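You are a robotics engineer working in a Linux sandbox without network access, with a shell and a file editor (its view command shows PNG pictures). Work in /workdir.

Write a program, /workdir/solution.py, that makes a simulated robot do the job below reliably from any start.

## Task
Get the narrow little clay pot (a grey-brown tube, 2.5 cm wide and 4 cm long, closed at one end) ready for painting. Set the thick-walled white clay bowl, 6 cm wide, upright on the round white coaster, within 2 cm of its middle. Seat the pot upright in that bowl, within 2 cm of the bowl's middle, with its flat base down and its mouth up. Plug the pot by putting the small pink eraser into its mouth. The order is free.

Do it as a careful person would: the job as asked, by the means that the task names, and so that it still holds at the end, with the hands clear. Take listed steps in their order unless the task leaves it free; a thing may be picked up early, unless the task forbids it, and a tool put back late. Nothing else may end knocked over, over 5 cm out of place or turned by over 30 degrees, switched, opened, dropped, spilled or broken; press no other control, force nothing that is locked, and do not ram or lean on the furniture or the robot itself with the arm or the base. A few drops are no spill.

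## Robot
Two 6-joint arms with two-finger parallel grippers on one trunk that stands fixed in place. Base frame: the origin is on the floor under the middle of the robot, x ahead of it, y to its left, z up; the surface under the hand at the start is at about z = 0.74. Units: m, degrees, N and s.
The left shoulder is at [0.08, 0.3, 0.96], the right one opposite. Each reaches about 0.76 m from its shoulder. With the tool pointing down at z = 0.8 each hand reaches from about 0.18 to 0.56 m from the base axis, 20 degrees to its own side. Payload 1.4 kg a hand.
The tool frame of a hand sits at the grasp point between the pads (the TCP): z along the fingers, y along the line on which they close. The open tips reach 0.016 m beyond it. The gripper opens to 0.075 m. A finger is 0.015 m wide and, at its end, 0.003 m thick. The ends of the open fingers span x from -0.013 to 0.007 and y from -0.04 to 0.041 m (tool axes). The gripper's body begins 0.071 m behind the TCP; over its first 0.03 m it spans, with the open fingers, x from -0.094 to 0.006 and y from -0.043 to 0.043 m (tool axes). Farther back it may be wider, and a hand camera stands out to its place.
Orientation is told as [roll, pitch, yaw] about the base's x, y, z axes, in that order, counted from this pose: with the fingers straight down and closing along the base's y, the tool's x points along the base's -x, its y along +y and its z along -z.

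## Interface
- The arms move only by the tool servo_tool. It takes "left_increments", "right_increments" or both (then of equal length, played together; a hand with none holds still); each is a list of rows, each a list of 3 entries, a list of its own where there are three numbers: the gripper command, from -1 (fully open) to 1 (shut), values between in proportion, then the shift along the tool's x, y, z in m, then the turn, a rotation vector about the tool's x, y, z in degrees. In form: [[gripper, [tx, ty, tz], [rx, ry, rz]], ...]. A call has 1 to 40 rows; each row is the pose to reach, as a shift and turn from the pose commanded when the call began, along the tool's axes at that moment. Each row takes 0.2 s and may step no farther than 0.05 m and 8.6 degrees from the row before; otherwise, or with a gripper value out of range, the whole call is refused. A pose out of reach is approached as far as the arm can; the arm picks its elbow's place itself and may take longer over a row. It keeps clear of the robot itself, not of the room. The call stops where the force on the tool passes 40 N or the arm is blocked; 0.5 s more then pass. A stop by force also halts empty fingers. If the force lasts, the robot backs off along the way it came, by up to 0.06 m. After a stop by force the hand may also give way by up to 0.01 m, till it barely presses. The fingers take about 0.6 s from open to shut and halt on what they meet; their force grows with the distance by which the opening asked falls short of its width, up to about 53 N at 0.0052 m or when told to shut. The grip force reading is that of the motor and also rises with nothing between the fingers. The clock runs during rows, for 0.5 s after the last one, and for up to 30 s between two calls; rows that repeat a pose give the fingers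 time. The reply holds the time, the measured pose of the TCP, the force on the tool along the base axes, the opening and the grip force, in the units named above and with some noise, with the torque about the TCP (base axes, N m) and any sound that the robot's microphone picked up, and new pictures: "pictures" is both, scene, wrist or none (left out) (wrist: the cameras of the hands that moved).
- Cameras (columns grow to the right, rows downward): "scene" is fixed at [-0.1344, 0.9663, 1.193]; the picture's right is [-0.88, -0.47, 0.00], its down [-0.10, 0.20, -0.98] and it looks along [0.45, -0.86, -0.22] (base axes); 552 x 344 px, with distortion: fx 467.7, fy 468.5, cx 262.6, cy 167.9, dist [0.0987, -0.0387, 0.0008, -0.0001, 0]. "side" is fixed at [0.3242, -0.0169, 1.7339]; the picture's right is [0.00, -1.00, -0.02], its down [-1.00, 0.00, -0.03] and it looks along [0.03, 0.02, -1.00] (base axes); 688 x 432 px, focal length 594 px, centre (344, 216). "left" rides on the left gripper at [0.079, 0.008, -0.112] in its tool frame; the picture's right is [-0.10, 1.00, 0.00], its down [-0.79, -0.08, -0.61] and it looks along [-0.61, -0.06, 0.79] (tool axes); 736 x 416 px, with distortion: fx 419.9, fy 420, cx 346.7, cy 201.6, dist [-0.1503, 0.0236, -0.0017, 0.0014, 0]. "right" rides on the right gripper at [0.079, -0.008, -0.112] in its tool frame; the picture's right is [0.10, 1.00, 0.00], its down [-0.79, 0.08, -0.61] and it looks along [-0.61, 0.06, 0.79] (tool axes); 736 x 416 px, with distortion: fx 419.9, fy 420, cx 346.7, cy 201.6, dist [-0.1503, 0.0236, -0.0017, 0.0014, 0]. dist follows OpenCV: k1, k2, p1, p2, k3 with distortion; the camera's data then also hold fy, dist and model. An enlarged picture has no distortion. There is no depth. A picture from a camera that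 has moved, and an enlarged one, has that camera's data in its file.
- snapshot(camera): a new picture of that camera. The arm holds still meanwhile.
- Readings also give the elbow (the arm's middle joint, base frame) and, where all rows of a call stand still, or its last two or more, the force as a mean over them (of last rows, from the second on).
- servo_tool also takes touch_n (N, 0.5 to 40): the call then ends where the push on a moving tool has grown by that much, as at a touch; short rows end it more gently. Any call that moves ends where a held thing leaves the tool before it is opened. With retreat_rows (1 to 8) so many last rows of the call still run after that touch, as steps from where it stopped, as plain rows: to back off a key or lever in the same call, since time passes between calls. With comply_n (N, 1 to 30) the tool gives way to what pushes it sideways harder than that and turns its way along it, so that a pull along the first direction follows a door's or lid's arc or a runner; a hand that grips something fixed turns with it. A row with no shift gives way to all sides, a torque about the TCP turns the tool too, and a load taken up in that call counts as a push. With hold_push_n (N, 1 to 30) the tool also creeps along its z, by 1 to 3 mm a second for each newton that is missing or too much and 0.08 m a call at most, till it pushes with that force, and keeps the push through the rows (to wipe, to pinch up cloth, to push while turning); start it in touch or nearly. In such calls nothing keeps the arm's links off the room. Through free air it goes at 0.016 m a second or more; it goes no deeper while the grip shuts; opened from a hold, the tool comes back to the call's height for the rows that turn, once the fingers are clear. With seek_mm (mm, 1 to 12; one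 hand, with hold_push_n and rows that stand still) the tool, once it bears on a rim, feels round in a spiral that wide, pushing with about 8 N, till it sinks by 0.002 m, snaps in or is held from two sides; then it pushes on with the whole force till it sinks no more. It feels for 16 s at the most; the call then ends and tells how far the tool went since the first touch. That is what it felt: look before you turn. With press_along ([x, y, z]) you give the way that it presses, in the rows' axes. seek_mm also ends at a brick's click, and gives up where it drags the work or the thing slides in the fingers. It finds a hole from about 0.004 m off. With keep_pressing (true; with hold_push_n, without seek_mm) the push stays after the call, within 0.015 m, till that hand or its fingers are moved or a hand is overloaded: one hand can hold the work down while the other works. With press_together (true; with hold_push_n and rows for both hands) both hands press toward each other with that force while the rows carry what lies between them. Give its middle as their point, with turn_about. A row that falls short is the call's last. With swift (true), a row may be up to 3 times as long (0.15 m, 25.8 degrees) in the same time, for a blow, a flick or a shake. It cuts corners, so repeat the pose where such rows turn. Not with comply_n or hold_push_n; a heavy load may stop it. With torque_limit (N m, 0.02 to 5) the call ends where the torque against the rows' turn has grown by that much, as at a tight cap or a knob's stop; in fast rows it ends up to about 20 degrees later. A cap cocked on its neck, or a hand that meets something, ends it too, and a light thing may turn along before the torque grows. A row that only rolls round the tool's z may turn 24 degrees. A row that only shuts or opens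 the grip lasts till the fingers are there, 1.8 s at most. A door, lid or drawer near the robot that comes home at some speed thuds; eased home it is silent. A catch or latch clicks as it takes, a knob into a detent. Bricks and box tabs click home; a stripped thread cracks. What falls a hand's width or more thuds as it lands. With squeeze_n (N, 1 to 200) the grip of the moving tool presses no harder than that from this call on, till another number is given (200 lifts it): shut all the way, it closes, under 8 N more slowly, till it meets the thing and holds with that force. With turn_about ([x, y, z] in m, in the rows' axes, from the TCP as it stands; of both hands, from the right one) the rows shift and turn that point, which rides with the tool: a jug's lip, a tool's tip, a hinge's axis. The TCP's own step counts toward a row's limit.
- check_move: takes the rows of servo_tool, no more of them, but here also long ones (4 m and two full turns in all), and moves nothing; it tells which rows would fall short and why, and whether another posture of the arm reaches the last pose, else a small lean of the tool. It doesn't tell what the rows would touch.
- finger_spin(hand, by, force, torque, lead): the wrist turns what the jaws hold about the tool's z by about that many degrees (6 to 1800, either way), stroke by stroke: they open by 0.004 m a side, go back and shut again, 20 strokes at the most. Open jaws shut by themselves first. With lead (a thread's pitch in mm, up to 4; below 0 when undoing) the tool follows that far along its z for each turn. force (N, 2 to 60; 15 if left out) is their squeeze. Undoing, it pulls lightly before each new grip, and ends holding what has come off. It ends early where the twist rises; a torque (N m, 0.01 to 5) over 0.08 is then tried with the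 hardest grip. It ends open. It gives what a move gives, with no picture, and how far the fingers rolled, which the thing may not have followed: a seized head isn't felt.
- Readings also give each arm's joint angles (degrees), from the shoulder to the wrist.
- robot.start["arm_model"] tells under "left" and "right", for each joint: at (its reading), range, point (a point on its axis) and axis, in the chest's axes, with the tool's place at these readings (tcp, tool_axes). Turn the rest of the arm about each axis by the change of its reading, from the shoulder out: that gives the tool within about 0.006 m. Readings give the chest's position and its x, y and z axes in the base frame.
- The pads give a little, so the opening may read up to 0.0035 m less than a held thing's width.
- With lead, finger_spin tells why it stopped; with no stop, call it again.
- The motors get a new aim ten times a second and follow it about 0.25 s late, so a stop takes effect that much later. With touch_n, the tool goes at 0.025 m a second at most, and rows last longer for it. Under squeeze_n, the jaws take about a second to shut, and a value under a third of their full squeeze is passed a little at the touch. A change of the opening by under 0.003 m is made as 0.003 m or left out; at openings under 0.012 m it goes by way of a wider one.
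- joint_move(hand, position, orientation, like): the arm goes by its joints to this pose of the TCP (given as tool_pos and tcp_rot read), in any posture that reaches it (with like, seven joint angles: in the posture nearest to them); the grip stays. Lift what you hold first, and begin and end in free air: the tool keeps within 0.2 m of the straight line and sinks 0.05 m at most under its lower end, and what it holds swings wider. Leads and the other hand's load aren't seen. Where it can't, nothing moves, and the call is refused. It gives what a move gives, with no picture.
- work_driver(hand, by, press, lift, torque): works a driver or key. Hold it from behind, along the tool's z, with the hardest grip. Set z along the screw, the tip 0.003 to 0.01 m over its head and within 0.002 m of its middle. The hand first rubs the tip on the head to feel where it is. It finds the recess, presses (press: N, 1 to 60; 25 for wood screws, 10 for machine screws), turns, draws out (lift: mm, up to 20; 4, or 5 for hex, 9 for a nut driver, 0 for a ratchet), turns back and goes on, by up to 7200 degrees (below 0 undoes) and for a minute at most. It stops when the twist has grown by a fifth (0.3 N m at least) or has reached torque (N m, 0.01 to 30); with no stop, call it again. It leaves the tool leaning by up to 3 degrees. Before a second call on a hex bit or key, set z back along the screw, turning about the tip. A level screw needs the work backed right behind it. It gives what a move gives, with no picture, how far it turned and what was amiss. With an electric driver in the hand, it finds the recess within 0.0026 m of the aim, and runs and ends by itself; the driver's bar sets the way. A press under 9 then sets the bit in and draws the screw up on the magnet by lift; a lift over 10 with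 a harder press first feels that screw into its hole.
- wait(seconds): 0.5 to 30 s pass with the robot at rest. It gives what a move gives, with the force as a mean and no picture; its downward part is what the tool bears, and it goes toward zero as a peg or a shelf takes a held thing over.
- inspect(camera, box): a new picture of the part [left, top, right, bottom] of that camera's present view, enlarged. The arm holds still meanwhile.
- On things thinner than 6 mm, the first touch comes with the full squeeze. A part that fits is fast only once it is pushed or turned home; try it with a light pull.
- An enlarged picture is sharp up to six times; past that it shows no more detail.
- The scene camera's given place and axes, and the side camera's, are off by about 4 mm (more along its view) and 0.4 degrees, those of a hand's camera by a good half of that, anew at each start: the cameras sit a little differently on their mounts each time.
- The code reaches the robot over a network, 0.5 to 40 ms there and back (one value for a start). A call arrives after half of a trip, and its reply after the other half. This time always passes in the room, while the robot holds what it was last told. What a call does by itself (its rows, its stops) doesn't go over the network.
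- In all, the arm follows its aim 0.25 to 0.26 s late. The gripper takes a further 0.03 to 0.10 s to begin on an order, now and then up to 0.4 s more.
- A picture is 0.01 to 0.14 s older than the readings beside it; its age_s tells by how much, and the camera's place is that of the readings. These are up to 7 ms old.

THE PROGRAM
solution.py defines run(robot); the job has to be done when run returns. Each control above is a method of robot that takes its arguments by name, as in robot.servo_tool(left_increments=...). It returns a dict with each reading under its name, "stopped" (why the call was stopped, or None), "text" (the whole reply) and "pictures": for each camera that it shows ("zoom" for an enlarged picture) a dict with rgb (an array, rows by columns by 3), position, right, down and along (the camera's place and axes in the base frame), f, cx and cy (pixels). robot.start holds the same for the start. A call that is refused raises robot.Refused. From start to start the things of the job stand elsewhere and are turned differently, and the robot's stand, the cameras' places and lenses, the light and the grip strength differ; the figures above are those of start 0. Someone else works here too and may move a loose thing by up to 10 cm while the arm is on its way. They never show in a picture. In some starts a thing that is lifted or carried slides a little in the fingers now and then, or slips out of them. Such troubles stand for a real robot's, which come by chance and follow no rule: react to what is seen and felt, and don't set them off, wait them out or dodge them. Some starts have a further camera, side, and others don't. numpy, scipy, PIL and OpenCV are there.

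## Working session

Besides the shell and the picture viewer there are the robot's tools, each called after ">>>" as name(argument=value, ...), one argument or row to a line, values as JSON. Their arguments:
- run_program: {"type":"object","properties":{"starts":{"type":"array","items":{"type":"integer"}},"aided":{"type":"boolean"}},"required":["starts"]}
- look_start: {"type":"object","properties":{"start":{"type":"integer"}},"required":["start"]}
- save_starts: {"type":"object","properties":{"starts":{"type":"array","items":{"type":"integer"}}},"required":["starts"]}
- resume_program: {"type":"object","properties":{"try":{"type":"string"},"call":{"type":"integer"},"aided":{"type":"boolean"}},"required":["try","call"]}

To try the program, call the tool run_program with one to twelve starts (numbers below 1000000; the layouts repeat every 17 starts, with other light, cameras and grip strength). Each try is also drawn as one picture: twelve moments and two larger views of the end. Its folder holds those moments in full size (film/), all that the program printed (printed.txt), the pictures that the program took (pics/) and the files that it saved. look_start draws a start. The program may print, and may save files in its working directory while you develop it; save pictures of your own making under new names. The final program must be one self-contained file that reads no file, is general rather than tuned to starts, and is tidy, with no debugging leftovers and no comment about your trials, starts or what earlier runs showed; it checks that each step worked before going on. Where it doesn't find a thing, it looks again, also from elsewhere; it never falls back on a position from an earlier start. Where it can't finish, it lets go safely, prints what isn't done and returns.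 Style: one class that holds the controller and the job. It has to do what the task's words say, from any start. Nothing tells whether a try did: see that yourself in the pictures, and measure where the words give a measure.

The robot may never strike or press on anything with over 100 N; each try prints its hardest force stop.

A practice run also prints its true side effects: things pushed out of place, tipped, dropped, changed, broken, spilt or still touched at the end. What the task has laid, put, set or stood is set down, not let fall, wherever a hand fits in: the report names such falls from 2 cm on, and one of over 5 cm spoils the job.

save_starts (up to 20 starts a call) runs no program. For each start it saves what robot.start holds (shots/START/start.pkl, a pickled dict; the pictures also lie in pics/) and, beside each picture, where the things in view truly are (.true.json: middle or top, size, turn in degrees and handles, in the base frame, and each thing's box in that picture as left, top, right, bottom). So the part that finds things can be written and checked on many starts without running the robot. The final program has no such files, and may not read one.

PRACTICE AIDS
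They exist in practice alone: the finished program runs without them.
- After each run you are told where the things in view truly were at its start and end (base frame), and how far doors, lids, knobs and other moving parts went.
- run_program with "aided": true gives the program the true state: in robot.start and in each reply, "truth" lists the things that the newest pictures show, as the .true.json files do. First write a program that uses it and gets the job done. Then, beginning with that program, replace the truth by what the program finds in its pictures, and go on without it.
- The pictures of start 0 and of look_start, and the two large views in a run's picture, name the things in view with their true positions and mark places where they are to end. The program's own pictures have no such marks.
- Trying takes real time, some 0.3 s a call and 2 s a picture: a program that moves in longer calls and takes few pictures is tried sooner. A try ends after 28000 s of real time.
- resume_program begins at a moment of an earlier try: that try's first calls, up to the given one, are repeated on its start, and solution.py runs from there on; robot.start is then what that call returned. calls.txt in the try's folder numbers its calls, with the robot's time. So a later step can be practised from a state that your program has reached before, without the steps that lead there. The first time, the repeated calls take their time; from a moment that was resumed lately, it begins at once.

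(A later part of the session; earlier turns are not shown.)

```bash
cd /workdir; cat src/b_relief.py src/c_things.py; cat dev/footer.py dev/sum.py dev/lg.sh dev/ed.py
```

```text
# ---------------------------------------------------------------- relief of the table

def cell_centres():
    x, y = (np.arange(a + CELL / 2, b, CELL) for a, b in AREA.T)
    return np.stack(np.meshgrid(x, y, indexing="ij"), -1)


def cell_index(points):
    """The cells under points; the border of the map continues outward."""
    return tuple(((np.clip(points[..., k], low, high - CELL / 2) - low) / CELL).astype(int)
                 for k, (low, high) in enumerate(AREA.T))


def look_up(relief, points):
    return relief[cell_index(points)]


def widen(relief, margin):
    """The greatest value within a margin of each cell."""
    cells = int(round(margin / CELL))
    disc = np.hypot(*np.mgrid[-cells:cells + 1, -cells:cells + 1]) < cells + 0.4
    return cv2.dilate(np.float32(relief), np.uint8(disc))


def stereo_depth(a, b):
    """A depth picture, looking about straight down from a, by comparison with b."""
    baseline = np.linalg.norm(b.p - a.p)
    x = unit(b.p - a.p)
    z = unit(x * x[2] - UP)
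    height = a.p[2] - TABLE
    eye = Record(p=a.p, R=np.array([x, np.cross(z, x), z]).T, f=height / 0.0011, centre=np.zeros(2))
    shown = cell_centres()[::4, ::4][table_cover(a, 4 * CELL, 0.0012)]
    if len(shown) < 100:
        return None
    pixels = np.clip(project(eye, np.insert(shown, 2, TABLE, axis=1))[0], -450, 450)
    least = int(eye.f * baseline / a.p[2]) - 2
    count = 16 * int(np.ceil((eye.f * baseline / max(height - 0.2, 0.1) - least) / 16))
    eye.centre = np.array([least + count, 0]) - pixels.min(0)
    size = (pixels.max(0) + eye.centre).astype(int)
    images, masks = [], []
    for view in (a, b):
        grid = plane_to_picture(view, view.p + eye.R @ np.r_[-eye.centre, eye.f], x, eye.R[:, 1])
        ahead = grid[2, 0] * np.arange(size[0]) + grid[2, 1] * np.arange(size[1])[:, None] > -grid[2, 2]
        free = warp(view.free, grid, size, smooth=False) * ahead
        image = warp(cv2.GaussianBlur(log_colours(view.rgb), (0, 0), 0.7), grid, size)
        images.append(np.uint8(np.clip((image - np.log(12)) * 82, 0, 255)) * free[..., None])
        masks.append(cv2.erode(free, np.ones((7, 7))) > 0)
    disparity = cv2.StereoSGBM_create(
        least, count, 5, P1=600, P2=4000, disp12MaxDiff=1, preFilterCap=31, uniquenessRatio=10,
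        speckleWindowSize=80, speckleRange=2, mode=cv2.STEREO_SGBM_MODE_SGBM_3WAY
    ).compute(*images) / 16
    rows, cols = np.indices(disparity.shape)
    good = (disparity >= least) & masks[0] & masks[1][rows, np.maximum(cols - disparity.astype(int), 0)]
    eye.depth = np.float32(eye.f * baseline / np.maximum(disparity, 1) * good)
    rays = np.c_[(np.c_[cols[good], rows[good]] - eye.centre) / eye.f, np.ones(good.sum())]
    eye.points = eye.p + rays * eye.depth[good][:, None] @ eye.R.T
    return eye


def measure_relief(views):
    """Heights above the table (NaN where none is seen): typical ones and the greatest sure ones."""
    eyes = []
    for k, a in enumerate(views):
        for b in views[:k]:
            step = b.p - a.p
            if a.hand == b.hand and 0.04 < np.linalg.norm(step) < 0.115 and abs(unit(step)[2]) < 0.4:
                eyes.append(stereo_depth(a, b))
    eyes = [eye for eye in eyes if eye is not None]
    centres = cell_centres()
    layers = np.full((len(eyes),) + centres.shape[:2], -1.0)
    for layer, eye in zip(layers, eyes):
        cells = np.floor((eye.points[:, :2] - AREA[0]) / CELL).astype(int)
        inside = ((cells >= 0) & (cells < layer.shape)).all(1) & (eye.points[:, 2] < TABLE + 0.175)
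        np.maximum.at(layer, tuple(cells[inside].T), eye.points[inside, 2] - TABLE)
    raised = np.nonzero(layers > 0.012)
    points = np.c_[centres[raised[1:]], layers[raised] + TABLE]
    support, seen_through = np.zeros(len(points)), np.zeros(len(points))
    for eye in eyes:
        pixels, depth = project(eye, points)
        col, row = np.clip(np.round(pixels), 0, np.array(eye.depth.shape[::-1]) - 1).astype(int).T
        beyond = eye.depth[row, col] - depth
        support += np.abs(beyond) < 0.005
        seen_through += beyond > 0.008
    doubtful = (support < 2) | (support < seen_through)
    layers[tuple(index[doubtful] for index in raised)] = -1
    layers = -np.sort(-layers, axis=0)
    count = (layers > -0.015).sum(0)
    typical = np.take_along_axis(layers, count[None] // 2 % len(layers), 0)[0]
    greatest = np.where(layers[0] > 0.05, layers[0], np.take_along_axis(layers, count[None] // 4, 0)[0])
    return np.where(count > 0, typical, np.nan), np.where(count > 0, greatest, np.nan)


def cautious(relief):
    """A relief to steer by. Stereo shows tall things only in part, so they are filled out, and
    wide unseen parts behind the table's front edge count as tall."""
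    unseen = np.isnan(relief)
    wide = widen(widen(~unseen, 0.012) == 0, 0.012) > 0
    behind_edge = np.cumsum(~unseen, axis=0) > 20
    relief = np.nan_to_num(relief)
    tall = relief > 0.075
    labels, count = ndimage.label(widen(tall, 0.008))
    filled = np.where(tall, 0, relief)
    for cluster in (tall & (labels == k + 1) for k in range(count)):
        if cluster.sum() > 20:
            hull = cv2.convexHull(np.int32(np.argwhere(cluster)[:, ::-1]))
            inside = widen(cv2.fillConvexPoly(np.zeros(relief.shape), hull, 1), 0.014) > 0
            filled[inside] = min(1.4 * np.percentile(relief[cluster], 90), TALL)
    gap, nearest = ndimage.distance_transform_edt(unseen, CELL, return_indices=True)
    guessed = np.maximum(filled, widen(filled, 0.004)[tuple(nearest)] * (gap < 0.016))
    return np.where(wide & behind_edge, TALL, np.where(unseen, guessed, filled))


def plain_spots(views, relief, count):
    """Places apart from each other where the table is bare and free of marks, the best first."""
    grid = np.r_[AREA[0] + CELL / 2, TABLE], [0, CELL, 0], [CELL, 0, 0]
    pictures = [np.where(table_cover(view, CELL, 0.001)[..., None],
                         warp(log_colours(view.rgb), plane_to_picture(view, *grid), relief.shape[::-1]),
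                         np.nan) for view in views]
    marks = np.nan_to_num([np.linalg.norm(cv2.Laplacian(cv2.blur(picture, (2, 2)), -1), axis=2)
                           for picture in pictures], nan=-1)
    marks = marks.clip(0).sum(0) / np.maximum((marks >= 0).sum(0), 1)
    unseen = widen(widen(~np.isnan(relief), 0.006) == 0, 0.056) > 0
    heights = np.nan_to_num(relief)
    cost = 3 * widen(marks, 0.026) + 100 * widen(cv2.blur(heights, (5, 5)), 0.026) + 10 * widen(heights, 0.06)
    from_tall = ndimage.distance_transform_edt(cautious(relief) < 0.075, CELL)
    cost += 20 * (0.14 - from_tall).clip(0)
    cost[unseen | (widen(heights, 0.036) > 0.008) | (from_tall < 0.07)] = np.inf
    centres, spots = cell_centres(), []
    cost[(centres[..., 0] > 0.64) | (np.abs(centres[..., 1]) > 0.32)] = np.inf
    while len(spots) < count and np.isfinite(cost.min()):
        spots.append((centres.reshape(-1, 2)[cost.argmin()], cost.min()))
        cost[np.linalg.norm(centres - spots[-1][0], axis=2) < 0.04] = np.inf
    return spots


def clearance(relief):
    """A function that tells, up to 24 mm, how far points keep from the relief."""
    widths = [0.0, 0.002, 0.004, 0.006, 0.008, 0.012, 0.018, 0.024]
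    relief = np.where(relief < 0.0045, -0.004, relief)
    layers = [widen(relief, width).ravel() for width in widths]

    def of(points):
        cells = np.ravel_multi_index(cell_index(points), relief.shape)
        height, gap = np.float32(points[..., 2] - TABLE), np.float32(widths[-1])
        for layer, beside in zip(layers, [-1.0] + widths):
            gap = np.minimum(gap, np.maximum(height - layer[cells], beside))
        return gap
    return of


# ---------------------------------------------------------------- things

def height_of(name):
    return SHAPES[name].parts[-1][-1][1] / 1000


def radius_of(name):
    return max(r for part in SHAPES[name].parts for r, _ in part) / 1000


def floor_of(name):
    return SHAPES[name].hollow[0][1] / 1000


def make_pose(p, axis=UP):
    """A thing's pose: the middle of its base, and the axis from there to its top."""
    return Record(p=np.array(p, float), axis=unit(np.array(axis, float)))


def on_axis(pose, height):
    return pose.p + height * pose.axis


def middle(name, pose):
    return on_axis(pose, height_of(name) / 2)


def resting(name, place, axis=UP):
    """The pose of a thing that rests on the table with its middle over a place."""
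    rise = height_of(name) / 2 if abs(axis[2]) > 0.7 else radius_of(name) - 0.0004
    return make_pose(np.r_[place[:2], TABLE + rise] - height_of(name) / 2 * np.array(axis), axis)


def tilted(pose, degrees, count):
    """Poses that lean by so many degrees from a pose, each to another side."""
    sides = turn(pose.axis, np.linspace(0, 2 * np.pi, count, endpoint=False)) @ frame(pose.axis)[:, 0]
    return [make_pose(pose.p, axis) for axis in turn(sides, np.radians(degrees)) @ pose.axis]


def lathe(profile, pose, count=48):
    """Rings of points around a pose's axis, for a profile in mm."""
    r, h = np.array(profile, float).T[:, :, None] / 1000
    angle = np.linspace(0, 2 * np.pi, count, endpoint=False)
    local = np.stack([r * np.cos(angle), r * np.sin(angle), h + 0 * angle], -1)
    return pose.p + local @ frame(pose.axis).T


def hull_points(name, pose):
    return lathe(np.concatenate(SHAPES[name].parts), pose, 24).reshape(-1, 3)


def resample(line, lengths, spacing):
    """Evenly spaced points along a line whose pieces have the given lengths."""
    along = np.r_[0, np.cumsum(lengths)]
    even = np.arange(spacing / 2, along[-1], spacing)
    return np.stack([np.interp(even, along, column) for column in line.T], -1)


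def heights_of(name, pose):
    """A relief that holds only this thing."""
    shape = SHAPES[name]
    profile = np.array([(0, 0)] + sum(shape.parts, []) + shape.hollow[::-1], float)
    profile = np.vstack([profile, (0, profile[-1, 1])])
    profile = resample(profile, np.linalg.norm(np.diff(profile, axis=0), axis=1), 1.0)
    points = lathe(profile, pose, 180).reshape(-1, 3)
    relief = np.zeros(cell_centres().shape[:2])
    np.maximum.at(relief, cell_index(points), points[:, 2] - TABLE)
    return relief


def footprint(name, pose, margin):
    return widen(heights_of(name, pose), margin) > 0


def outline(name, pose, view):
    """Points on a thing's edges as the view sees them, with their normals there and kinds."""
    shape, pieces, hulls = SHAPES[name], [], []
    spacing = 0.06 * radius_of(name) + 0.0005

    def add(line, kind, shown):
        """A closed line whose outside lies to the right in the picture."""
        pixels, depth = project(view, np.vstack([line, line[:1]]))
        lengths = np.linalg.norm(np.diff(pixels, axis=0), axis=1) * depth.mean() / view.f
        even = resample(np.c_[np.vstack([line, line[:1]]), pixels], lengths, spacing)
        tangents = unit(np.roll(even[:, 3:], -1, 0) - np.roll(even[:, 3:], 1, 0))
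        normals = tangents[:, ::-1] * [1, -1]
        normals *= np.sign(((even[:, 3:] - even[:, 3:].mean(0)) * normals).sum())
        keep = shown(even[:, :3], even[:, 3:])
        pieces.append(np.c_[even[:, :3], normals, np.full(len(even), kind)][keep])

    for part in shape.parts:
        points = lathe(part, pose).reshape(-1, 3)
        pixels = np.float32(project(view, points)[0])
        corners = cv2.convexHull(pixels, returnPoints=False)[:, 0]
        hulls.append((points[corners], pixels[corners]))
    for line, _ in hulls[:2]:
        add(line, STEP, lambda points, pixels: np.array([
            all(cv2.pointPolygonTest(other, tuple(pixel), False) < 0
                for other_line, other in hulls if other_line is not line) for pixel in pixels], bool))
    for radius, height, (outward, upward), kind in shape.rings:
        def facing(points, pixels):
            normals = outward * unit(points - on_axis(pose, height / 1000)) + upward * pose.axis
            return (unit(normals) * unit(view.p - points)).sum(1) > 0.3
        add(lathe([(radius, height)], pose)[0], kind, facing)
    pieces = np.vstack(pieces)
    return pieces[:, :3], pieces[:, 3:5], pieces[:, 5]


def over_relief(eyes, points, relief):
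    """Which lines from eyes to points pass over the relief."""
    steps = np.arange(0.004, 0.15, 0.003)[:, None]
    rays = points[..., None, :] + unit(eyes - points)[..., None, :] * steps
    ahead = steps[:, 0] < np.linalg.norm(eyes - points, axis=-1)[..., None] - 0.03
    return (look_up(relief, rays) * ahead < np.maximum(rays[..., 2] - TABLE, 0.01)).all(-1)


def in_sight(view, points, relief):
    """Which points the view shows, hidden neither by a hand nor by the relief."""
    pixels, depth = project(view, points)
    inside = (sample(view.valid, pixels, smooth=False) > 0) & (depth > 0.03)
    return inside & over_relief(view.p, points, relief) & ~blocked(view.parts, view.p, points, 0.0007)


def find_edges(view, points, normals, kinds, reach):
    """The four clearest edges across each point: offsets (m), weights, and change with a shift."""
    pixels, depth = project(view, points)
    scale = view.f / depth.mean()
    step = max(0.7, 0.00015 * scale)
    offsets = step * np.arange(-int(reach * scale / step) - 3, int(reach * scale / step) + 4)
    tangents = normals[:, ::-1] * [1, -1]
    grid = pixels[:, None] + normals[:, None] * offsets[:, None]
    colours = np.mean([log_colours(sample(view.rgb, grid + tangents[:, None] * side * scale))
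                       for side in np.linspace(-0.0008, 0.0008, 7)], 0)
    slope = ndimage.gaussian_filter1d(colours, 1.3, 1, order=1)
    tint = slope - slope.mean(2, keepdims=True)
    strength = np.sqrt(slope.mean(2) ** 2 + 3 * (tint ** 2).sum(2))
    strength[kinds == DARK_INSIDE] = slope.mean(2)[kinds == DARK_INSIDE]
    width = max(1.3, 0.0004 * scale / step)
    line = ndimage.gaussian_filter1d(colours.mean(2), width, 1, order=2) * width
    strength[kinds == DARK_LINE] = line[kinds == DARK_LINE]
    strength = np.maximum(strength, 0)
    sharp = strength - 0.7 * ndimage.uniform_filter1d(strength, 13, 1)
    before, at, after = strength[:, :-2], strength[:, 1:-1], strength[:, 2:]
    peaks = np.maximum(sharp[:, 1:-1], 0) * ((at > before) & (at >= after))
    peaks *= sample(view.valid, grid[:, 1:-1], smooth=False)
    between = 0.5 * (before - after) / np.minimum(before + after - 2 * at, -1e-9)
    best = np.argsort(-peaks, 1)[:, :4]
    weights = np.take_along_axis(peaks, best, 1) ** 2
    places = np.take_along_axis(offsets[1:-1] + step * np.clip(between, -1, 1), best, 1)
    across = np.c_[normals, -(normals * (pixels - view.centre)).sum(1) / view.f] @ view.R.T
    return places * depth[:, None] / view.f, weights / (weights + 0.008 ** 2), across


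def match_edges(offsets, weights, change, start, tolerance, search):
    """The parameters (in standard deviations of their prior) that put most points on edges."""
    def nearness(moves, width):
        gaps = offsets - ((moves - start) @ change.T)[..., None]
< truncated lines 310-336 >
... thing's middle, and turns about it."""
    moves, fitted = np.zeros(spread.shape[1]), pose
    tolerance = np.hypot(slack, SHAPES[name].roughness / 1000)
    for search in (True, False, False):
        found = []
        for view in views:
            points, normals, kinds = outline(name, fitted, view)
            seen = in_sight(view, points, relief)
            if seen.sum() > 5:
                reach = 3 * tolerance + (2.5 * np.abs(spread[:3]).max() if search else 0.0005)
                offsets, weights, across = find_edges(view, points[seen], normals[seen], kinds[seen], reach)
                levers = np.cross(points[seen] - middle(name, fitted), across)
                found.append((offsets, weights, np.c_[across, levers] @ spread))
        if not found:
            return Record(pose=pose, share=0.0, count=0)
        moves, hits = match_edges(*map(np.concatenate, zip(*found)), moves, tolerance, search)
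        step = spread @ moves
        axis = turn_by(step[3:]) @ pose.axis
        fitted = make_pose(middle(name, pose) + step[:3] - axis * height_of(name) / 2, axis)
    return Record(pose=fitted, share=hits.mean(), count=len(hits))


def loose(shift, rise, tilt, yaw=0.0):
    """A spread for a fit in the base frame; angles in degrees."""
    return np.diag(np.r_[shift, shift, rise, np.radians([tilt, tilt, yaw])])


def likely_poses(name, relief, count):
    """Resting poses of a thing that the relief looks most like, the likeliest first."""
    axes = [UP] + [turn(UP, a)[:, 0] for a in np.radians(np.arange(0, 180, 15)) if name in LONG]
    centre = cell_centres()[100, 100]
    half = int((max(radius_of(name), height_of(name) / 2) + 0.01) / CELL)
    crop = (slice(100 - half, 101 + half),) * 2
    relief = np.float32(np.pad(np.clip(np.nan_to_num(relief), 0, height_of(name) + 0.012), half))
    costs = []
    for axis in axes:
        pose = resting(name, centre, axis)
        model = cv2.morphologyEx(heights_of(name, pose), cv2.MORPH_CLOSE, np.ones((9, 9)))[crop]
        model = cv2.GaussianBlur(cv2.dilate(model, np.ones((3, 3))) + model, (0, 0), 0.8) / 2
        weight = 0.4 * footprint(name, pose, 0)[crop] + 0.6 * footprint(name, pose, 0.01)[crop]
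        costs.append(cv2.matchTemplate(relief, np.float32(model), cv2.TM_SQDIFF, mask=np.float32(weight))
                     / ((model * weight) ** 2).sum())
    cost = np.min(costs, 0)
    dips = np.argwhere(cost == ndimage.minimum_filter(cost, 9))
    dips = dips[np.argsort(cost[tuple(dips.T)])[:count]]
    return [(resting(name, cell_centres()[i, j], axes[np.argmin([c[i, j] for c in costs])]), cost[i, j])
            for i, j in dips]


def fit_fingers(view, p, R):
    """The shift of the open fingers, in the tool's axes, from where their camera expects them."""
    edges = np.array([np.linspace(*finger_points(edge, side, view.opening), 10)
                      for side in (-1, 1) for edge in FINGER_EDGES])
    moves, spread = np.zeros(3), 0.002
    for search in (True, False, False):
        points = p + (edges + spread * moves) @ R.T
        normals = unit(np.gradient(project(view, points)[0], axis=1))[..., ::-1] * [1, -1]
        offsets, weights, across = find_edges(view, points.reshape(-1, 3), normals.reshape(-1, 2),
                                              np.full(edges[..., 0].size, STEP), 0.008)
        moves, hits = match_edges(offsets, weights, spread * across @ R, moves, 0.0003, search)
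    return spread * moves, hits.mean()


def best_views(views, name, pose, relief, count):
    """The views that show a thing most fully and largest."""
    size = np.array([radius_of(name), height_of(name)]) * 1000
    points = lathe([size * (1, 0.4), size * (1, 0.9)], pose, 8).reshape(-1, 3)
    worth = [in_sight(view, points, relief).mean() * view.f / np.linalg.norm(view.p - pose.p)
             for view in views]
    return [views[i] for i in np.argsort(worth)[::-1][:count] if worth[i] > 0]


def redness(view, points, size):
    """How much redder than the picture as a whole patches of this size around points look."""
    pixels, depth = project(view, points)
    patches = pixels[:, None] + np.mgrid[-2:3, -2:3].reshape(2, -1).T * size / 4 * view.f / depth.mean()
    here, around = log_colours(sample(view.rgb, patches)), log_colours(view.rgb[::8, ::8].copy())
    return np.median(here @ [1, -1, 0], axis=1) - np.median(around @ [1, -1, 0])


def is_pink(views, point):
    return bool(views) and np.median([redness(view, point[None], 0.005) for view in views]) > PINK


def mouth_views(pot, views, relief):
    """The views that look into a pot's mouth."""
    points = on_axis(pot, np.arange(0.040, 0.045, 0.001)[:, None])
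    return [view for view in views
            if unit(view.p - points[0]) @ pot.axis > 0.1 and in_sight(view, points, relief).all()]


def plug_top(pot, views, relief):
    """How far from a pot's base the pink in its mouth ends; None if the mouth is not pink."""
    points = on_axis(pot, np.arange(0.040, 0.075, 0.001)[:, None])
    mouths, tops = [], []
    for view in views:
        red, steepness = redness(view, points, 0.002), unit(view.p - points[0]) @ pot.axis
        mouths.append(red[:2].mean())
        pink = np.cumprod(red > 0.5 * mouths[-1]).sum()
        if mouths[-1] > PINK and steepness < 0.92 and in_sight(view, points[:pink + 2], relief).all():
            tops.append(0.0395 + pink / 1000 - 0.006 * np.tan(np.arcsin(steepness)))
    return np.percentile(tops, 25) if tops and np.median(mouths) > PINK else None


# ======== development logging
import pickle as _pk, time as _tm, traceback as _tb
np.set_printoptions(precision=1, suppress=True, linewidth=200)
_LOG = open('log.txt', 'w'); _print = print
def print(*a, **k):
    _print(*a, **k, file=_LOG, flush=True)
    if str(a[0])[:1] not in ' SP': _print(*a, **k)
_D = Record(ims=[], job=None, quiet=False, truth={}, log=[], dumps=0, cmd=[])
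_N = {'round clay coaster': 'coaster', 'clay pinch bowl': 'bowl', 'tall clay pot': 'pot', 'pink eraser': 'eraser'}
def _draw(view, name, pose, relief, text):
    pts, n, k = outline(name, pose, view); px = project(view, pts)[0]; seen = in_sight(view, pts, relief)
    c = project(view, middle(name, pose)); r = (radius_of(name) * 1.1 + height_of(name) * .4 + .008) * view.f / c[1]; S = 240
    s = S / 2 / r; M = np.array([[s, 0, S / 2 - s * c[0][0]], [0, s, S / 2 - s * c[0][1]]])
    im = cv2.warpAffine(view.rgb, M, (S, S), flags=cv2.INTER_LINEAR); im = np.uint8(np.clip(im * (220 / max(np.percentile(im, 98), 1)), 0, 255))
    for p, kk, ss in zip(np.clip(px @ M[:, :2].T + M[:, 2], -999, 999), k, seen):
        cv2.circle(im, (int(p[0] * 16), int(p[1] * 16)), 12, [(0, 255, 0), (0, 255, 255), (255, 255, 0)][int(kk)] if ss else (255, 0, 0), -1, cv2.LINE_AA, 4)
    cv2.putText(im, text, (2, 13), 0, .45, (0, 0, 0), 3); cv2.putText(im, text, (2, 13), 0, .45, (255, 255, 255), 1)
    return im
_fit = fit_thing
def fit_thing(name, pose, views, spread, relief, *a, **k):
    f = _fit(name, pose, views, spread, relief, *a, **k)
    if _D.quiet: _D.cands.append(f)
    else:
        n = len(_D.ims)
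        print('    fit#%d %s share %.2f n %d moved' % (n, name, f.share, f.count), (middle(name, f.pose) - middle(name, pose)) * 1e3,
              'turned %.1f tilt %.1f base' % (degrees_between(f.pose.axis, pose.axis), degrees_between(f.pose.axis, UP)), (f.pose.p - [0, 0, TABLE]) * 1e3)
        for v in views[:2]: _D.ims.append(_draw(v, name, f.pose, relief, '%d %s %.2f' % (n, v.hand[0], f.share)))
        if len(views) < 3:
            slim = [Record(**{**{q: w for q, w in vars(v).items() if q not in ('free', 'modes')}, 'rgb': cv2.imencode('.jpg', v.rgb, [cv2.IMWRITE_JPEG_QUALITY, 97])[1], 'valid': cv2.imencode('.png', v.valid)[1]}) for v in views]
            _D.log.append((n, name, pose, slim, spread, cv2.imencode('.png', np.uint8(np.clip(relief * 1000, 0, 255)))[1], f, dict(_D.truth)))
    return f
def _wrap(name, before=None, after=None):
    old = getattr(PotJob, name)
    def new(self, *a, **k):
        s = before(self, *a, **k) if before else None
        try: r = old(self, *a, **k)
        except RuntimeError:
            if name == 'survey': after(self, None, s)
            if name == 'glide': after(self, False, s, *a)
            raise
        if after: after(self, r, s, *a, **k)
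        return r
    setattr(PotJob, name, new)
def _sb(J, *a): _D.quiet = True
def _sa(J, r, s, *a):
    _D.quiet = False
    print('SURVEY', {k: (middle(k, v) * 1e3, v.axis) if not is_upright(v) else middle(k, v) * 1e3 for k, v in J.things.items()}, 'seats', {h: v * 1e3 for h, v in J.seats.items()})
    im = cv2.applyColorMap(np.clip(J.relief() / .05 * 200 + 30, 0, 255).astype(np.uint8), cv2.COLORMAP_TURBO)[::-1, ::-1]
    cv2.imwrite('relief%d.png' % _D.dumps, im)
    _pk.dump({**{k: v for k, v in vars(J).items() if k not in ('robot', 'views', 'reading')}, 'reading': {k: v for k, v in J.reading.items() if k != 'pictures'}}, open('state%d.pkl' % _D.dumps, 'wb')); _D.dumps += 1
_wrap('survey', _sb, _sa)
def _ga(J, r, s, goals, *a, **k):
    if _D.quiet and r is None: return
    for h, (p, R) in goals.items():
        q, Q = J.tool(h); print('  glide', h[0], 'to', (p - [0, 0, TABLE]) * 1e3, 'by', (p - s[h]) * 1e3, 'miss', (q - p) * 1e3, '%.1f' % np.degrees(np.linalg.norm(rotation_vector(Q @ R.T))), 'F', np.array(J.reading[h + '_wrist_force']), 'w %.1f' % (J.opening(h) * 1e3), J.reading.get('stopped') or '', '' if r is None else 'FALSE')
_wrap('glide', lambda J, goals, *a, **k: {h: J.tool(h)[0] for h in goals}, _ga)
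def _news():
    n = {k: (t['centre'], t['tilt']) for k, t in _D.truth.items() if _D.last.get(k) != (t['centre'], t['tilt'])}; _D.last.update(n); return n or ''
def _la(J, V, s, hands, *a):
    out = []
    for v, (p0, R0) in zip(V, s):
        p, R = J.tool(v.hand); out += [v.hand[0] + ('' if v.located else ' UNLOCATED'), (p - p0) * 1e3, '%.1f' % np.degrees(np.linalg.norm(rotation_vector(R @ R0.T)))]
    print('   look', *out, _news())
_D.last = {}
_wrap('look', lambda J, hands, *a: [J.tool(h) for h in hands], _la)
def _ea(J, r, s, h, p, R, *a):
    if len(_D.cmd) == s[1]: return
    q, Q = J.tool(h); print('  settle', h[0], 'by', (p - s[0]) * 1e3, 'miss', (q - p) * 1e3, '%.1f' % np.degrees(np.linalg.norm(rotation_vector(Q @ R.T))), 'calls', len(_D.cmd) - s[1])
_wrap('settle', lambda J, h, *a: (J.tool(h)[0], len(_D.cmd)), _ea)
def _kb(J, h, p, *a): _D.trace = []; return p
def _ka(J, r, s, *a): print('  sink', None if r is None else '%.1f' % (r * 1e3), *[(t - s) * 1e3 for t in _D.trace]); _D.trace = []
_D.trace = []
_wrap('sink', _kb, _ka)
_wrap('nudge', None, lambda J, r, s, h, *a: _D.trace.append(J.tool(h)[0]))
def _pa(J, r, s, *a):
    print('PLAN', r.name, r.hand, 'lean %.0f' % np.degrees(np.arctan2(-r.grip.axis[0], -r.grip.axis[2])), 'z', np.round(r.R[:, 2], 2).tolist(), '->', 'seat' if r.stop is None else (middle(r.name, r.stop) * 1e3, r.stop.axis), 'v %.2f' % r.value, 't %.0f' % J.reading['clock'])
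_wrap('next_carry', None, _pa)
_wrap('set_fingers', None, lambda J, r, s, h, o, **k: print('  fingers', h[0], '%.1f -> %.1f' % (o * 1e3, J.opening(h) * 1e3), 'force', J.reading[h + '_gripper_force'], J.reading.get('stopped') or ''))
_wrap('pick', None, lambda J, r, s, *a: print(' PICKED'))
_wrap('put', None, lambda J, r, s, *a: print(' PUT', 'offset', J.level_offset * 1e3))
_wrap('press_plug', lambda J: print('PRESS'))
_wrap('destination', None, lambda J, r, s: print('  dest', r.support, r.place.p * 1e3, 'score %.2f' % r.score, 'z', np.round(r.R[:, 2], 2).tolist(), 'free %.1f' % (J.free_length() * 1e3)))
def _fb(J, *a): _D.cands = []
def _fa(J, r, s, name, *a):
    C = sorted(zip(_D.cands, _D.costs), key=lambda c: c[1] - c[0].share)
    print('   find', name, r, *['| %.2f-%.2f n%d %s t%.0f' % (f.share, c, f.count, np.int32(middle(name, f.pose) * 1e3), degrees_between(f.pose.axis, UP)) for k, (f, c) in enumerate(C) if all(np.linalg.norm(f.pose.p - g.pose.p) > .005 for g, _ in C[:k])][:3])
_D.cands = []
_wrap('find', _fb, _fa)
_wrap('guesses', None, lambda J, r, s, *a: setattr(_D, 'costs', [g[2] for g in r]))
_pt = plug_top
def plug_top(*a):
    r = _pt(*a); print('   plug top', r and round(r * 1e3, 1)); return r
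class _Robot:
    def __init__(s, r): s.r = r; s.start = r.start; s.Refused = r.Refused
    def __getattr__(s, n):
        def call(**k):
            r = getattr(s.r, n)(**k)
            for t in r.get('truth') or []:
                if t['name'] in _N: _D.truth[_N[t['name']]] = t
            _D.cmd.append((n, k, {q: w for q, w in r.items() if q not in ('pictures', 'truth')}))
            for line in r['text'].split('\n'):
                if 'sound' in line.lower() or 'heard' in line.lower(): print('  SOUND', line[:200])
            return r
        return call
_run = run
def run(robot):
    t0 = _tm.time()
    try: _run(_Robot(robot))
    except Exception: print(_tb.format_exc())
    print('time %.0f cpu %.0f' % (_tm.time() - t0, _tm.process_time()))
    for k in range(0, len(_D.ims), 48):
        ims = _D.ims[k:k + 48]; ims += [ims[0] * 0] * (-len(ims) % 8)
        cv2.imwrite('fits%d.jpg' % (k // 48), np.vstack([np.hstack(ims[i:i + 8]) for i in range(0, len(ims), 8)])[..., ::-1])
    _pk.dump(_D.log, open('fits.pkl', 'wb')); _pk.dump(_D.cmd, open('cmd.pkl', 'wb'))
# summary of runs: outcome by the last truth in the log, and events
import sys,glob,re,pickle,numpy as np
for d in sorted(sum([glob.glob('/workdir/runs/%s*'%a) for a in sys.argv[1:]],[])):
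    try: L=open(d+'/log.txt').read().split('\n')
    except Exception: print(d,'no log'); continue
    ev=[]
    for l in L:
        if l.startswith('PLAN'): w=l.replace('plugged pot','ppot').split(); ev.append('%s/%s%s(%s)'%(w[1],w[2][0],'' if 'seat' in l else '>spot',w[-3]))
        elif l.startswith('SURVEY'): ev.append('S')
        elif l.startswith(('Trouble','Traceback','PRESS','Not done','Done','!')): ev.append('['+l.strip().replace('Trouble: ','')[:60]+']')
        elif 'SOUND' in l: ev.append('snd')
    T={}
    for l in L:
        for m in re.finditer(r"'(\w+)': \((\[[^\]]*\]), (\d+)\)",l): T[m[1]]=(np.array(eval(m[2]))*1e3,int(m[3]))
    o=''
    if len(T)==4:
        f=lambda a,b:'%.0f,%+.0f,t%d'%(np.linalg.norm((T[a][0]-T[b][0])[:2]),T[a][0][2]-T[b][0][2],T[a][1])
        o='bowl %s pot %s eraser %s'%(f('bowl','coaster'),f('pot','bowl'),f('eraser','pot'))
    print(d.split('/')[-1],o,'|',' '.join(ev),'|',[l for l in L if l.startswith('time')])
# lg.sh run from-pattern [lines]
sed -n "/$2/,\$p" /workdir/runs/$1/log.txt | grep -v "^  glide" | sed 's/  */ /g; s/\[ /[/g' | head -${3:-30} | cut -c1-${4:-260}
def sub(f,a,b):
    f='/workdir/src/'+f if '/' not in f else f
    s=open(f).read(); assert s.count(a)==1,(f,a,s.count(a)); open(f,'w').write(s.replace(a,b))
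def between(f,a,b,new):
    f='/workdir/src/'+f if '/' not in f else f
    s=open(f).read(); assert s.count(a)==1,(f,a,s.count(a)); i=s.index(a); j=s.index(b,i) if b else len(s); open(f,'w').write(s[:i]+new+s[j:])
```

```bash
cd /workdir; cat dev/exp6.py; ls runs | tail -8; sh dev/lg.sh 016_start7 "PLAN eraser right" 70 230 | tail -60; cat runs/016_start7/calls.txt | sed -n 70,90p | cut -c1-160
```

```text
import numpy as np
from scipy.spatial.transform import Rotation
DOWN=np.diag([-1.,1,-1]); np.set_printoptions(precision=1,suppress=True)
def run(robot):
    s=robot.start
    hand='left' if s['left_grip_width']<.02 and s['left_tool_pos'][2]<.83 else 'right'
    R=Rotation.from_euler('xyz',s[hand+'_tcp_rot'],degrees=True).as_matrix()@DOWN; p0=np.array(s[hand+'_tool_pos'])
    def go(*ds):
        r=robot.servo_tool(**{hand+'_increments':[[1,(np.array(d)/1000@R).tolist(),[0,0,0]] for d in ds]},pictures='wrist')
        T={t['name'][-3:]:(np.array(t['centre'])*1e3,t.get('tilt')) for t in r.get('truth',[]) if t['name'] in('tall clay pot','pink eraser')}
        print(ds[-1],(r[hand+'_tool_pos']-p0)*1e3,r[hand+'_wrist_force'],T,r['stopped'] or '')
    for k in range(7): go((0,0,-2))
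015_start1
015_start2
015_start5
015_start6
015_start7
016_start1
016_start7
017_start7
 fingers r 0.0 -> 15.6 force 9.5 
 PICKED
 look r [-0.1 0.1 -0.3] 0.1 {'eraser': ([0.505, 0.047, 0.77], 1)}
 fit#3 eraser share 0.94 n 59 moved [1.1 0.5 -0.8] turned 3.0 tilt 2.7 base [507.6 46.3 15.6]
 dest pot [408.4 -207.7 770.7] score 1.12 z [0.46, 0.08, -0.88] free 15.4
 look r [-0.9 -0. 0.1] 0.1 l [0.3 0.1 0.1] 0.1 {'eraser': ([0.406, -0.205, 0.817], 3)}
 fit#4 eraser share 0.95 n 58 moved [0.4 0.2 0.4] turned 1.2 tilt 1.0 base [407.9 -205.8 62.5]
 fit#6 pot share 0.62 n 129 moved [-0.6 -0.2 0.1] turned 0.1 tilt 0.1 base [408. -208. 0.1]
 settle r by [-0.4 -2.6 -18.5] miss [-0.3 0. 0.3] 1.1 calls 9
 look r [0.4 -0.3 0.2] 0.1 l [0.1 0. 0.1] 0.0 {'eraser': ([0.406, -0.208, 0.799], 2)}
 fit#8 eraser share 0.96 n 58 moved [0. -0.5 0. ] turned 2.0 tilt 2.8 base [407.1 -209. 44.7]
 fit#10 pot share 0.70 n 121 moved [0. 0. -0.1] turned 0.2 tilt 0.2 base [408. -208. -0.1]
 settle r by [-0.8 0.8 -0.9] miss [0. -0. -0.6] 0.5 calls 1
 look r [-0.2 -0.4 -0.2] 0.1 l [0. 0.1 0.1] 0.1 {'eraser': ([0.406, -0.208, 0.797], 1)}
 fit#12 eraser share 0.97 n 58 moved [-0.1 0.1 -0.1] turned 0.9 tilt 0.7 base [407.4 -208.2 43. ]
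 fit#14 pot share 0.68 n 123 moved [-0. 0. -0.1] turned 0.2 tilt 0.2 base [408. -208. -0.1]
 sink 5.5 [-1.5 0.4 6.9] [-0.5 0.2 5.9] [-0.3 -0.2 5.8] [0.9 0.1 5.4] [0.9 0.5 5.5]
Trouble: something was in the way of the eraser
 find bowl True | 0.69-0.05 n811 [383 56 749] t1 | 0.33-0.17 n775 [682 431 750] t0 | 0.31-0.15 n709 [681 480 750] t1
 find coaster True | 0.49-0.03 n932 [428 -161 743] t0 | 0.26-0.20 n769 [380 52 743] t0 | 0.25-0.20 n813 [380 61 743] t1
 find pot True | 0.64-0.10 n763 [409 -207 759] t1 | 0.28-0.17 n747 [430 -252 759] t0 | 0.25-0.18 n714 [393 69 751] t90
SURVEY {'bowl': array([383.9, 57. , 749.8]), 'coaster': array([429. , -161.1, 743.2]), 'pot': array([409.1, -207.7, 759.7])} seats {'left': array([1.5, -2. , -3.4]), 'right': array([-1.4, 1. , 0.5])}
 look r [-0.9 -0.5 0.8] 0.0 {'pot': ([0.409, -0.207, 0.76], 0), 'eraser': ([0.52, -0.273, 0.98], 13)}
 fit#16 eraser share 0.95 n 59 moved [0.5 0.4 -0.5] turned 0.3 tilt 12.0 base [518.5 -274.1 226.7]
 dest None [585. -141. 740.] score 1.12 z [0.49, 0.18, -0.85] free 15.2
 look r [0.4 0.7 0.6] 0.1 l [0.1 0. -0.1] 0.0 {'eraser': ([0.586, -0.139, 0.776], 1)}
 fit#17 eraser share 0.95 n 57 moved [0.7 0.6 -0.2] turned 0.1 tilt 0.2 base [588.6 -139.4 21.6]
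 settle r by [-3.6 -1.6 -17.5] miss [-0.8 0.8 0.5] 0.1 calls 1
 look r [0.3 -0.3 0.2] 0.1 l [0.1 0.1 -0.1] 0.0 {'eraser': ([0.582, -0.141, 0.759], 1)}
 fit#19 eraser share 0.96 n 58 moved [0.6 -0.1 -0.5] turned 0.5 tilt 0.4 base [585.1 -140.7 4.2]
 sink -2.4 [1.8 -0.1 2.2] [0.7 -0.4 -1.2] [0.7 0.3 -2.3] [0.4 1. -2.8] [1. 0.9 -2.8] [0.1 -0.1 -2.4]
 fingers r 32.0 -> 31.7 force 0.1 
 look l [0. -0. 0.] 0.0 r [-0. -0. -0.2] 0.1 {'eraser': ([0.581, -0.142, 0.752], 0)}
 fit#21 eraser share 0.88 n 72 moved [-2.7 -1.3 -1.3] turned 1.7 tilt 1.7 base [582. -142.6 -1.3]
 PUT offset [0. 0. 0.]
PLAN eraser right lean 40 z [0.59, 0.2, -0.78] -> seat v 0.82 t 191
 fingers r 32.0 -> 31.7 force 0.1 
 look r [-0. -0.8 -0.4] 0.1 
 fit#23 eraser share 0.89 n 74 moved [-1.3 -0.6 -0.3] turned 0.1 tilt 0.1 base [581. -142.9 -0.3]
 settle r by [-0.9 -0.6 -25. ] miss [0.3 -0.3 1.3] 0.4 calls 1
 look r [-0.4 0.3 -1.1] 0.1 
 fit#24 eraser share 0.82 n 74 moved [-0. -0.1 -0.5] turned 0.1 tilt 0.1 base [581. -143.1 -0.5]
 settle r by [0. -0.1 -18.4] miss [0.3 0.1 -0.5] 0.3 calls 1
 look r [0.1 0.3 0.3] 0.1 
 fit#25 eraser share 0.78 n 73 moved [0.9 0.3 -0.8] turned 0.1 tilt 0.1 base [581.9 -142.8 -0.8]
 fingers r 0.0 -> 15.6 force 9.6 
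 PICKED
 look r [0. -0.2 -0.1] 0.0 {'eraser': ([0.585, -0.14, 0.775], 1)}
 fit#26 eraser share 0.91 n 52 moved [2.5 0.8 -1.2] turned 0.7 tilt 1.4 base [588.6 -139.9 20.8]
 dest pot [409. -207.6 770.7] score 0.99 z [0.32, -0.56, -0.77] free 11.7
 look r [-0.1 0.9 -0.8] 0.7 l [-0.1 -0.2 -0.3] 0.0 {'eraser': ([0.406, -0.203, 0.812], 1)}
 fit#27 eraser share 0.84 n 50 moved [0.1 0.2 0.7] turned 0.3 tilt 0.4 base [406.9 -205.6 58.7]
 fit#29 pot share 0.67 n 128 moved [-0.4 0.8 0.1] turned 0.2 tilt 0.2 base [408.8 -206.8 0.1]
 settle r by [1.8 -1.1 -14.7] miss [0.5 0.1 0.8] 2.4 calls 9
 look r [-0.6 0.4 -0.6] 0.2 l [-0.1 -0. 0.1] 0.0 {'eraser': ([0.407, -0.203, 0.797], 1)}
 fit#31 eraser share 0.92 n 50 moved [-0.3 1.1 0.1] turned 0.4 tilt 0.4 base [407.7 -205.5 44.3]
 fit#33 pot share 0.63 n 127 moved [0.4 -0.3 -0.1] turned 0.4 tilt 0.4 base [409.3 -207.2 -0.1]
 settle r by [0.9 -1.8 -0.5] miss [1. 0.3 0.4] 2.8 calls 8
 look r [0.1 0.3 0. ] 0.0 l [-0. 0. 0.1] 0.0 {'eraser': ([0.409, -0.205, 0.797], 1)}
 fit#35 eraser share 0.96 n 49 moved [-0.5 -0.1 0.4] turned 0.1 tilt 0.2 base [409.1 -206.7 44.6]
70 97.0 s inspect
71 100.7 s servo_tool
72 101.7 s wait
73 101.8 s snapshot
74 101.8 s snapshot
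75 101.9 s inspect
76 105.8 s servo_tool
77 106.7 s servo_tool
78 107.5 s servo_tool
79 108.2 s servo_tool
80 109.0 s servo_tool
81 110.7 s servo_tool
82 112.3 s servo_tool
83 115.0 s servo_tool
84 116.5 s servo_tool
85 116.5 s snapshot
86 116.6 s snapshot
87 118.8 s servo_tool
88 118.8 s snapshot
89 118.8 s snapshot
90 120.8 s servo_tool
```

>>> resume_program(
  try="016_start7",
  call=80,
  aided=true,
)

```text
start 7: the program ran to its end; ended at 114 s after 7 calls; force stops 0; side effects: pink cap is still touched; picture: runs/018_start7/film.png
truly, at the start (base frame, m): clay pinch bowl middle [0.384, 0.057, 0.751], turned 144.0 degrees; round clay coaster middle [0.429, -0.161, 0.744], turned -84.0 degrees; tall clay pot middle [0.408, -0.207, 0.76], turned -90.0 degrees; pink eraser middle [0.506, 0.044, 0.753], turned -70.0 degrees; terracotta clay pack middle [0.41, -0.3, 0.755], turned -90.0 degrees; yellow slip cup middle [0.485, -0.321, 0.756], turned -90.0 degrees; emery cloth middle [0.491, 0.25, 0.743], its own corners [[0.441, 0.276, 0.755], [0.397, 0.204, 0.744], [0.608, 0.237, 0.745], [0.574, 0.284, 0.74]], 100% lying open; front end flap middle [0.518, -0.441, 0.892], turned to 22.0 degrees (shut -90.0, open 22.0); sanding sponge middle [0.393, 0.173, 0.753]; pink sponge middle [0.55, 0.335, 0.756]; near side flap middle [0.639, -0.326, 0.871], turned to 78.0 degrees (shut -90.0, open 78.0); steel pottery rib middle [0.525, -0.139, 0.741], turned -90.0 degrees; care card middle [0.565, 0.44, 0.74], its own corners [[0.499, 0.407, 0.74], [0.626, 0.398, 0.74], [0.631, 0.473, 0.74], [0.504, 0.482, 0.74]], 100% lying open; lump of soft clay middle [0.37, 0.535, 0.766]; clay coil middle [0.508, -0.109, 0.745], turned -132.0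 degrees; clay roller middle [0.455, 0.53, 0.765], turned -90.0 degrees
truly, at the end (base frame, m): clay pinch bowl middle [0.384, 0.057, 0.751], turned 144.0 degrees; round clay coaster middle [0.429, -0.16, 0.744], turned -84.0 degrees; tall clay pot middle [0.411, -0.206, 0.761], turned -89.0 degrees; pink eraser middle [0.416, -0.204, 0.786], turned -61.0 degrees; terracotta clay pack middle [0.41, -0.3, 0.755], turned -90.0 degrees; steel pottery rib middle [0.525, -0.139, 0.741], turned -90.0 degrees; clay coil middle [0.508, -0.109, 0.745], turned -132.0 degrees; yellow slip cup middle [0.485, -0.321, 0.756], turned -90.0 degrees; small clay dish middle [0.46, -0.053, 0.747], turned -90.0 degrees; clay stopper middle [0.411, -0.027, 0.748], turned -90.0 degrees; toothpick middle [0.515, -0.057, 0.742], turned -168.0 degrees; paper towel middle [0.462, -0.014, 0.741], its own corners [[0.379, 0.12, 0.74], [0.402, -0.188, 0.74], [0.581, -0.107, 0.74], [0.542, 0.131, 0.741]], 100% lying open; paper towel middle [0.456, 0.046, 0.74], its own corners [[0.383, 0.125, 0.74], [0.391, -0.058, 0.74], [0.546, -0.046, 0.74], [0.51, 0.166, 0.74]], 100% lying open; clay ball middle [0.67, -0.22, 0.744], turned -90.0 degrees; near side flap middle [0.639, -0.326, 0.871], turned to 78.0 degrees (shut -90.0, open 78.0); clay ball middle [0.67, -0.24, 0.744], turned -90.0 degrees
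truly, parts that move: front end flap turns from -90 (shut) to 22 (open) degrees: 22 at the start, 22 to 22 on the way, 22 at the end; near side flap turns from -90 (shut) to 78 (open) degrees: 78 at the start, 78 to 78 on the way, 78 at the end
(0, 0, -2) [ 0.7 -0.1 -0.4] [-2.4, -0.1, 4.6] {'pot': (array([ 409., -206.,  760.]), 1), 'ser': (array([ 407., -206.,  791.]), 8)} 
(0, 0, -2) [ 2.3  0.  -1.5] [-1.3, -0.1, 4.7] {'pot': (array([ 409., -206.,  760.]), 1), 'ser': (array([ 409., -206.,  790.]), 15)} 
(0, 0, -2) [ 4.3  0.4 -3.1] [-2.1, -1.7, 4.1] {'pot': (array([ 409., -206.,  760.]), 1), 'ser': (array([ 410., -206.,  789.]), 23)} 
(0, 0, -2) [ 4.8  0.5 -5.4] [-1.2, -0.9, 2.3] {'pot': (array([ 409., -206.,  760.]), 2), 'ser': (array([ 411., -205.,  786.]), 27)} 
(0, 0, -2) [ 6.   0.5 -5.8] [-0.8, -0.3, 3.8] {'pot': (array([ 409., -206.,  760.]), 0), 'ser': (array([ 412., -205.,  786.]), 28)} 
(0, 0, -2) [ 7.   1.1 -6. ] [-1.4, -1.3, 5.0] {'pot': (array([ 410., -206.,  760.]), 1), 'ser': (array([ 414., -205.,  786.]), 29)} 
(0, 0, -2) [ 9.3  2.1 -6. ] [-1.8, -0.1, 6.5] {'pot': (array([ 411., -206.,  761.]), 4), 'ser': (array([ 416., -204.,  786.]), 32)}
```

```bash
cd /workdir; ls runs/018_start7/pics | head -20; cat dev/tile.py | head -30; python - <<'E'
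import cv2,glob,numpy as np
fs=sorted(glob.glob('runs/018_start7/pics/*right.png'))
ims=[cv2.resize(cv2.imread(f)[130:416,200:500],None,fx=1.6,fy=1.6,interpolation=cv2.INTER_CUBIC) for f in fs][:8]
while len(ims)<8: ims.append(ims[0]*0)
cv2.imwrite('/tmp/a.png',np.vstack([np.hstack(ims[:4]),np.hstack(ims[4:])]))
E
```

```text
097_right.json
097_right.png
098_right.json
098_right.png
099_right.json
099_right.png
100_right.json
100_right.png
101_right.json
101_right.png
103_right.json
103_right.png
104_right.json
104_right.png
import sys
from PIL import Image, ImageDraw
def tile(files,out,cols=2,w=736):
    ims=[]
    for f in files:
        im=Image.open(f).convert('RGB') if isinstance(f,str) else Image.fromarray(f)
        im=im.resize((w,int(im.height*w/im.width)),Image.LANCZOS)
        if isinstance(f,str): ImageDraw.Draw(im).text((3,3),f.split('/')[-1],fill=(255,255,0))
        ims.append(im)
    h=max(i.height for i in ims)
    W=Image.new('RGB',(w*cols,h*((len(ims)+cols-1)//cols)))
    for i,c in enumerate(ims): W.paste(c,(w*(i%cols),h*(i//cols)))
    W.save(out)
if __name__=='__main__': tile(sys.argv[4:],sys.argv[1],int(sys.argv[2]),int(sys.argv[3]))
```

View /tmp/a.png

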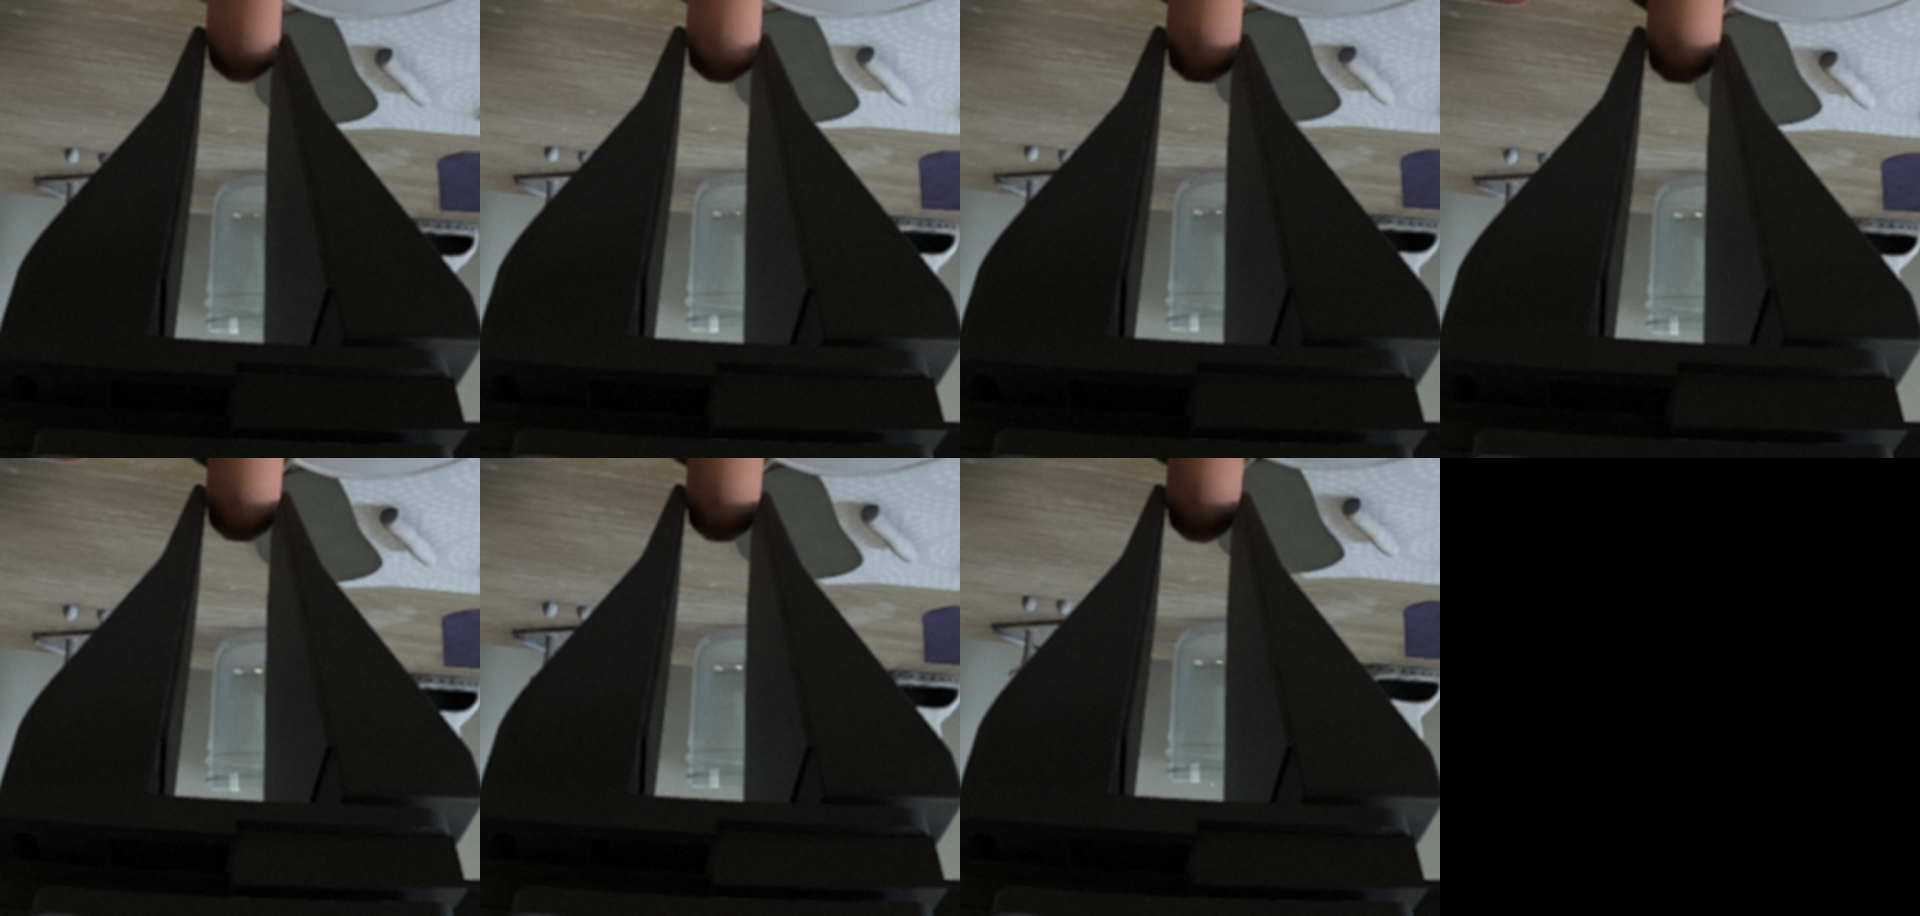

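```bash
cd /workdir; python - <<'E'
import cv2,glob,numpy as np
fs=sorted(glob.glob('runs/018_start7/pics/*right.png'))
ims=[cv2.resize(cv2.imread(f)[30:190,280:430],None,fx=2.4,fy=2.4,interpolation=cv2.INTER_CUBIC) for f in fs][:8]
ims=[np.uint8(np.clip(i*1.5,0,255)) for i in ims]
while len(ims)<8: ims.append(ims[0]*0)
cv2.imwrite('/tmp/a.png',np.vstack([np.hstack(ims[:4]),np.hstack(ims[4:])]))
E
```

```text
(no output)
```

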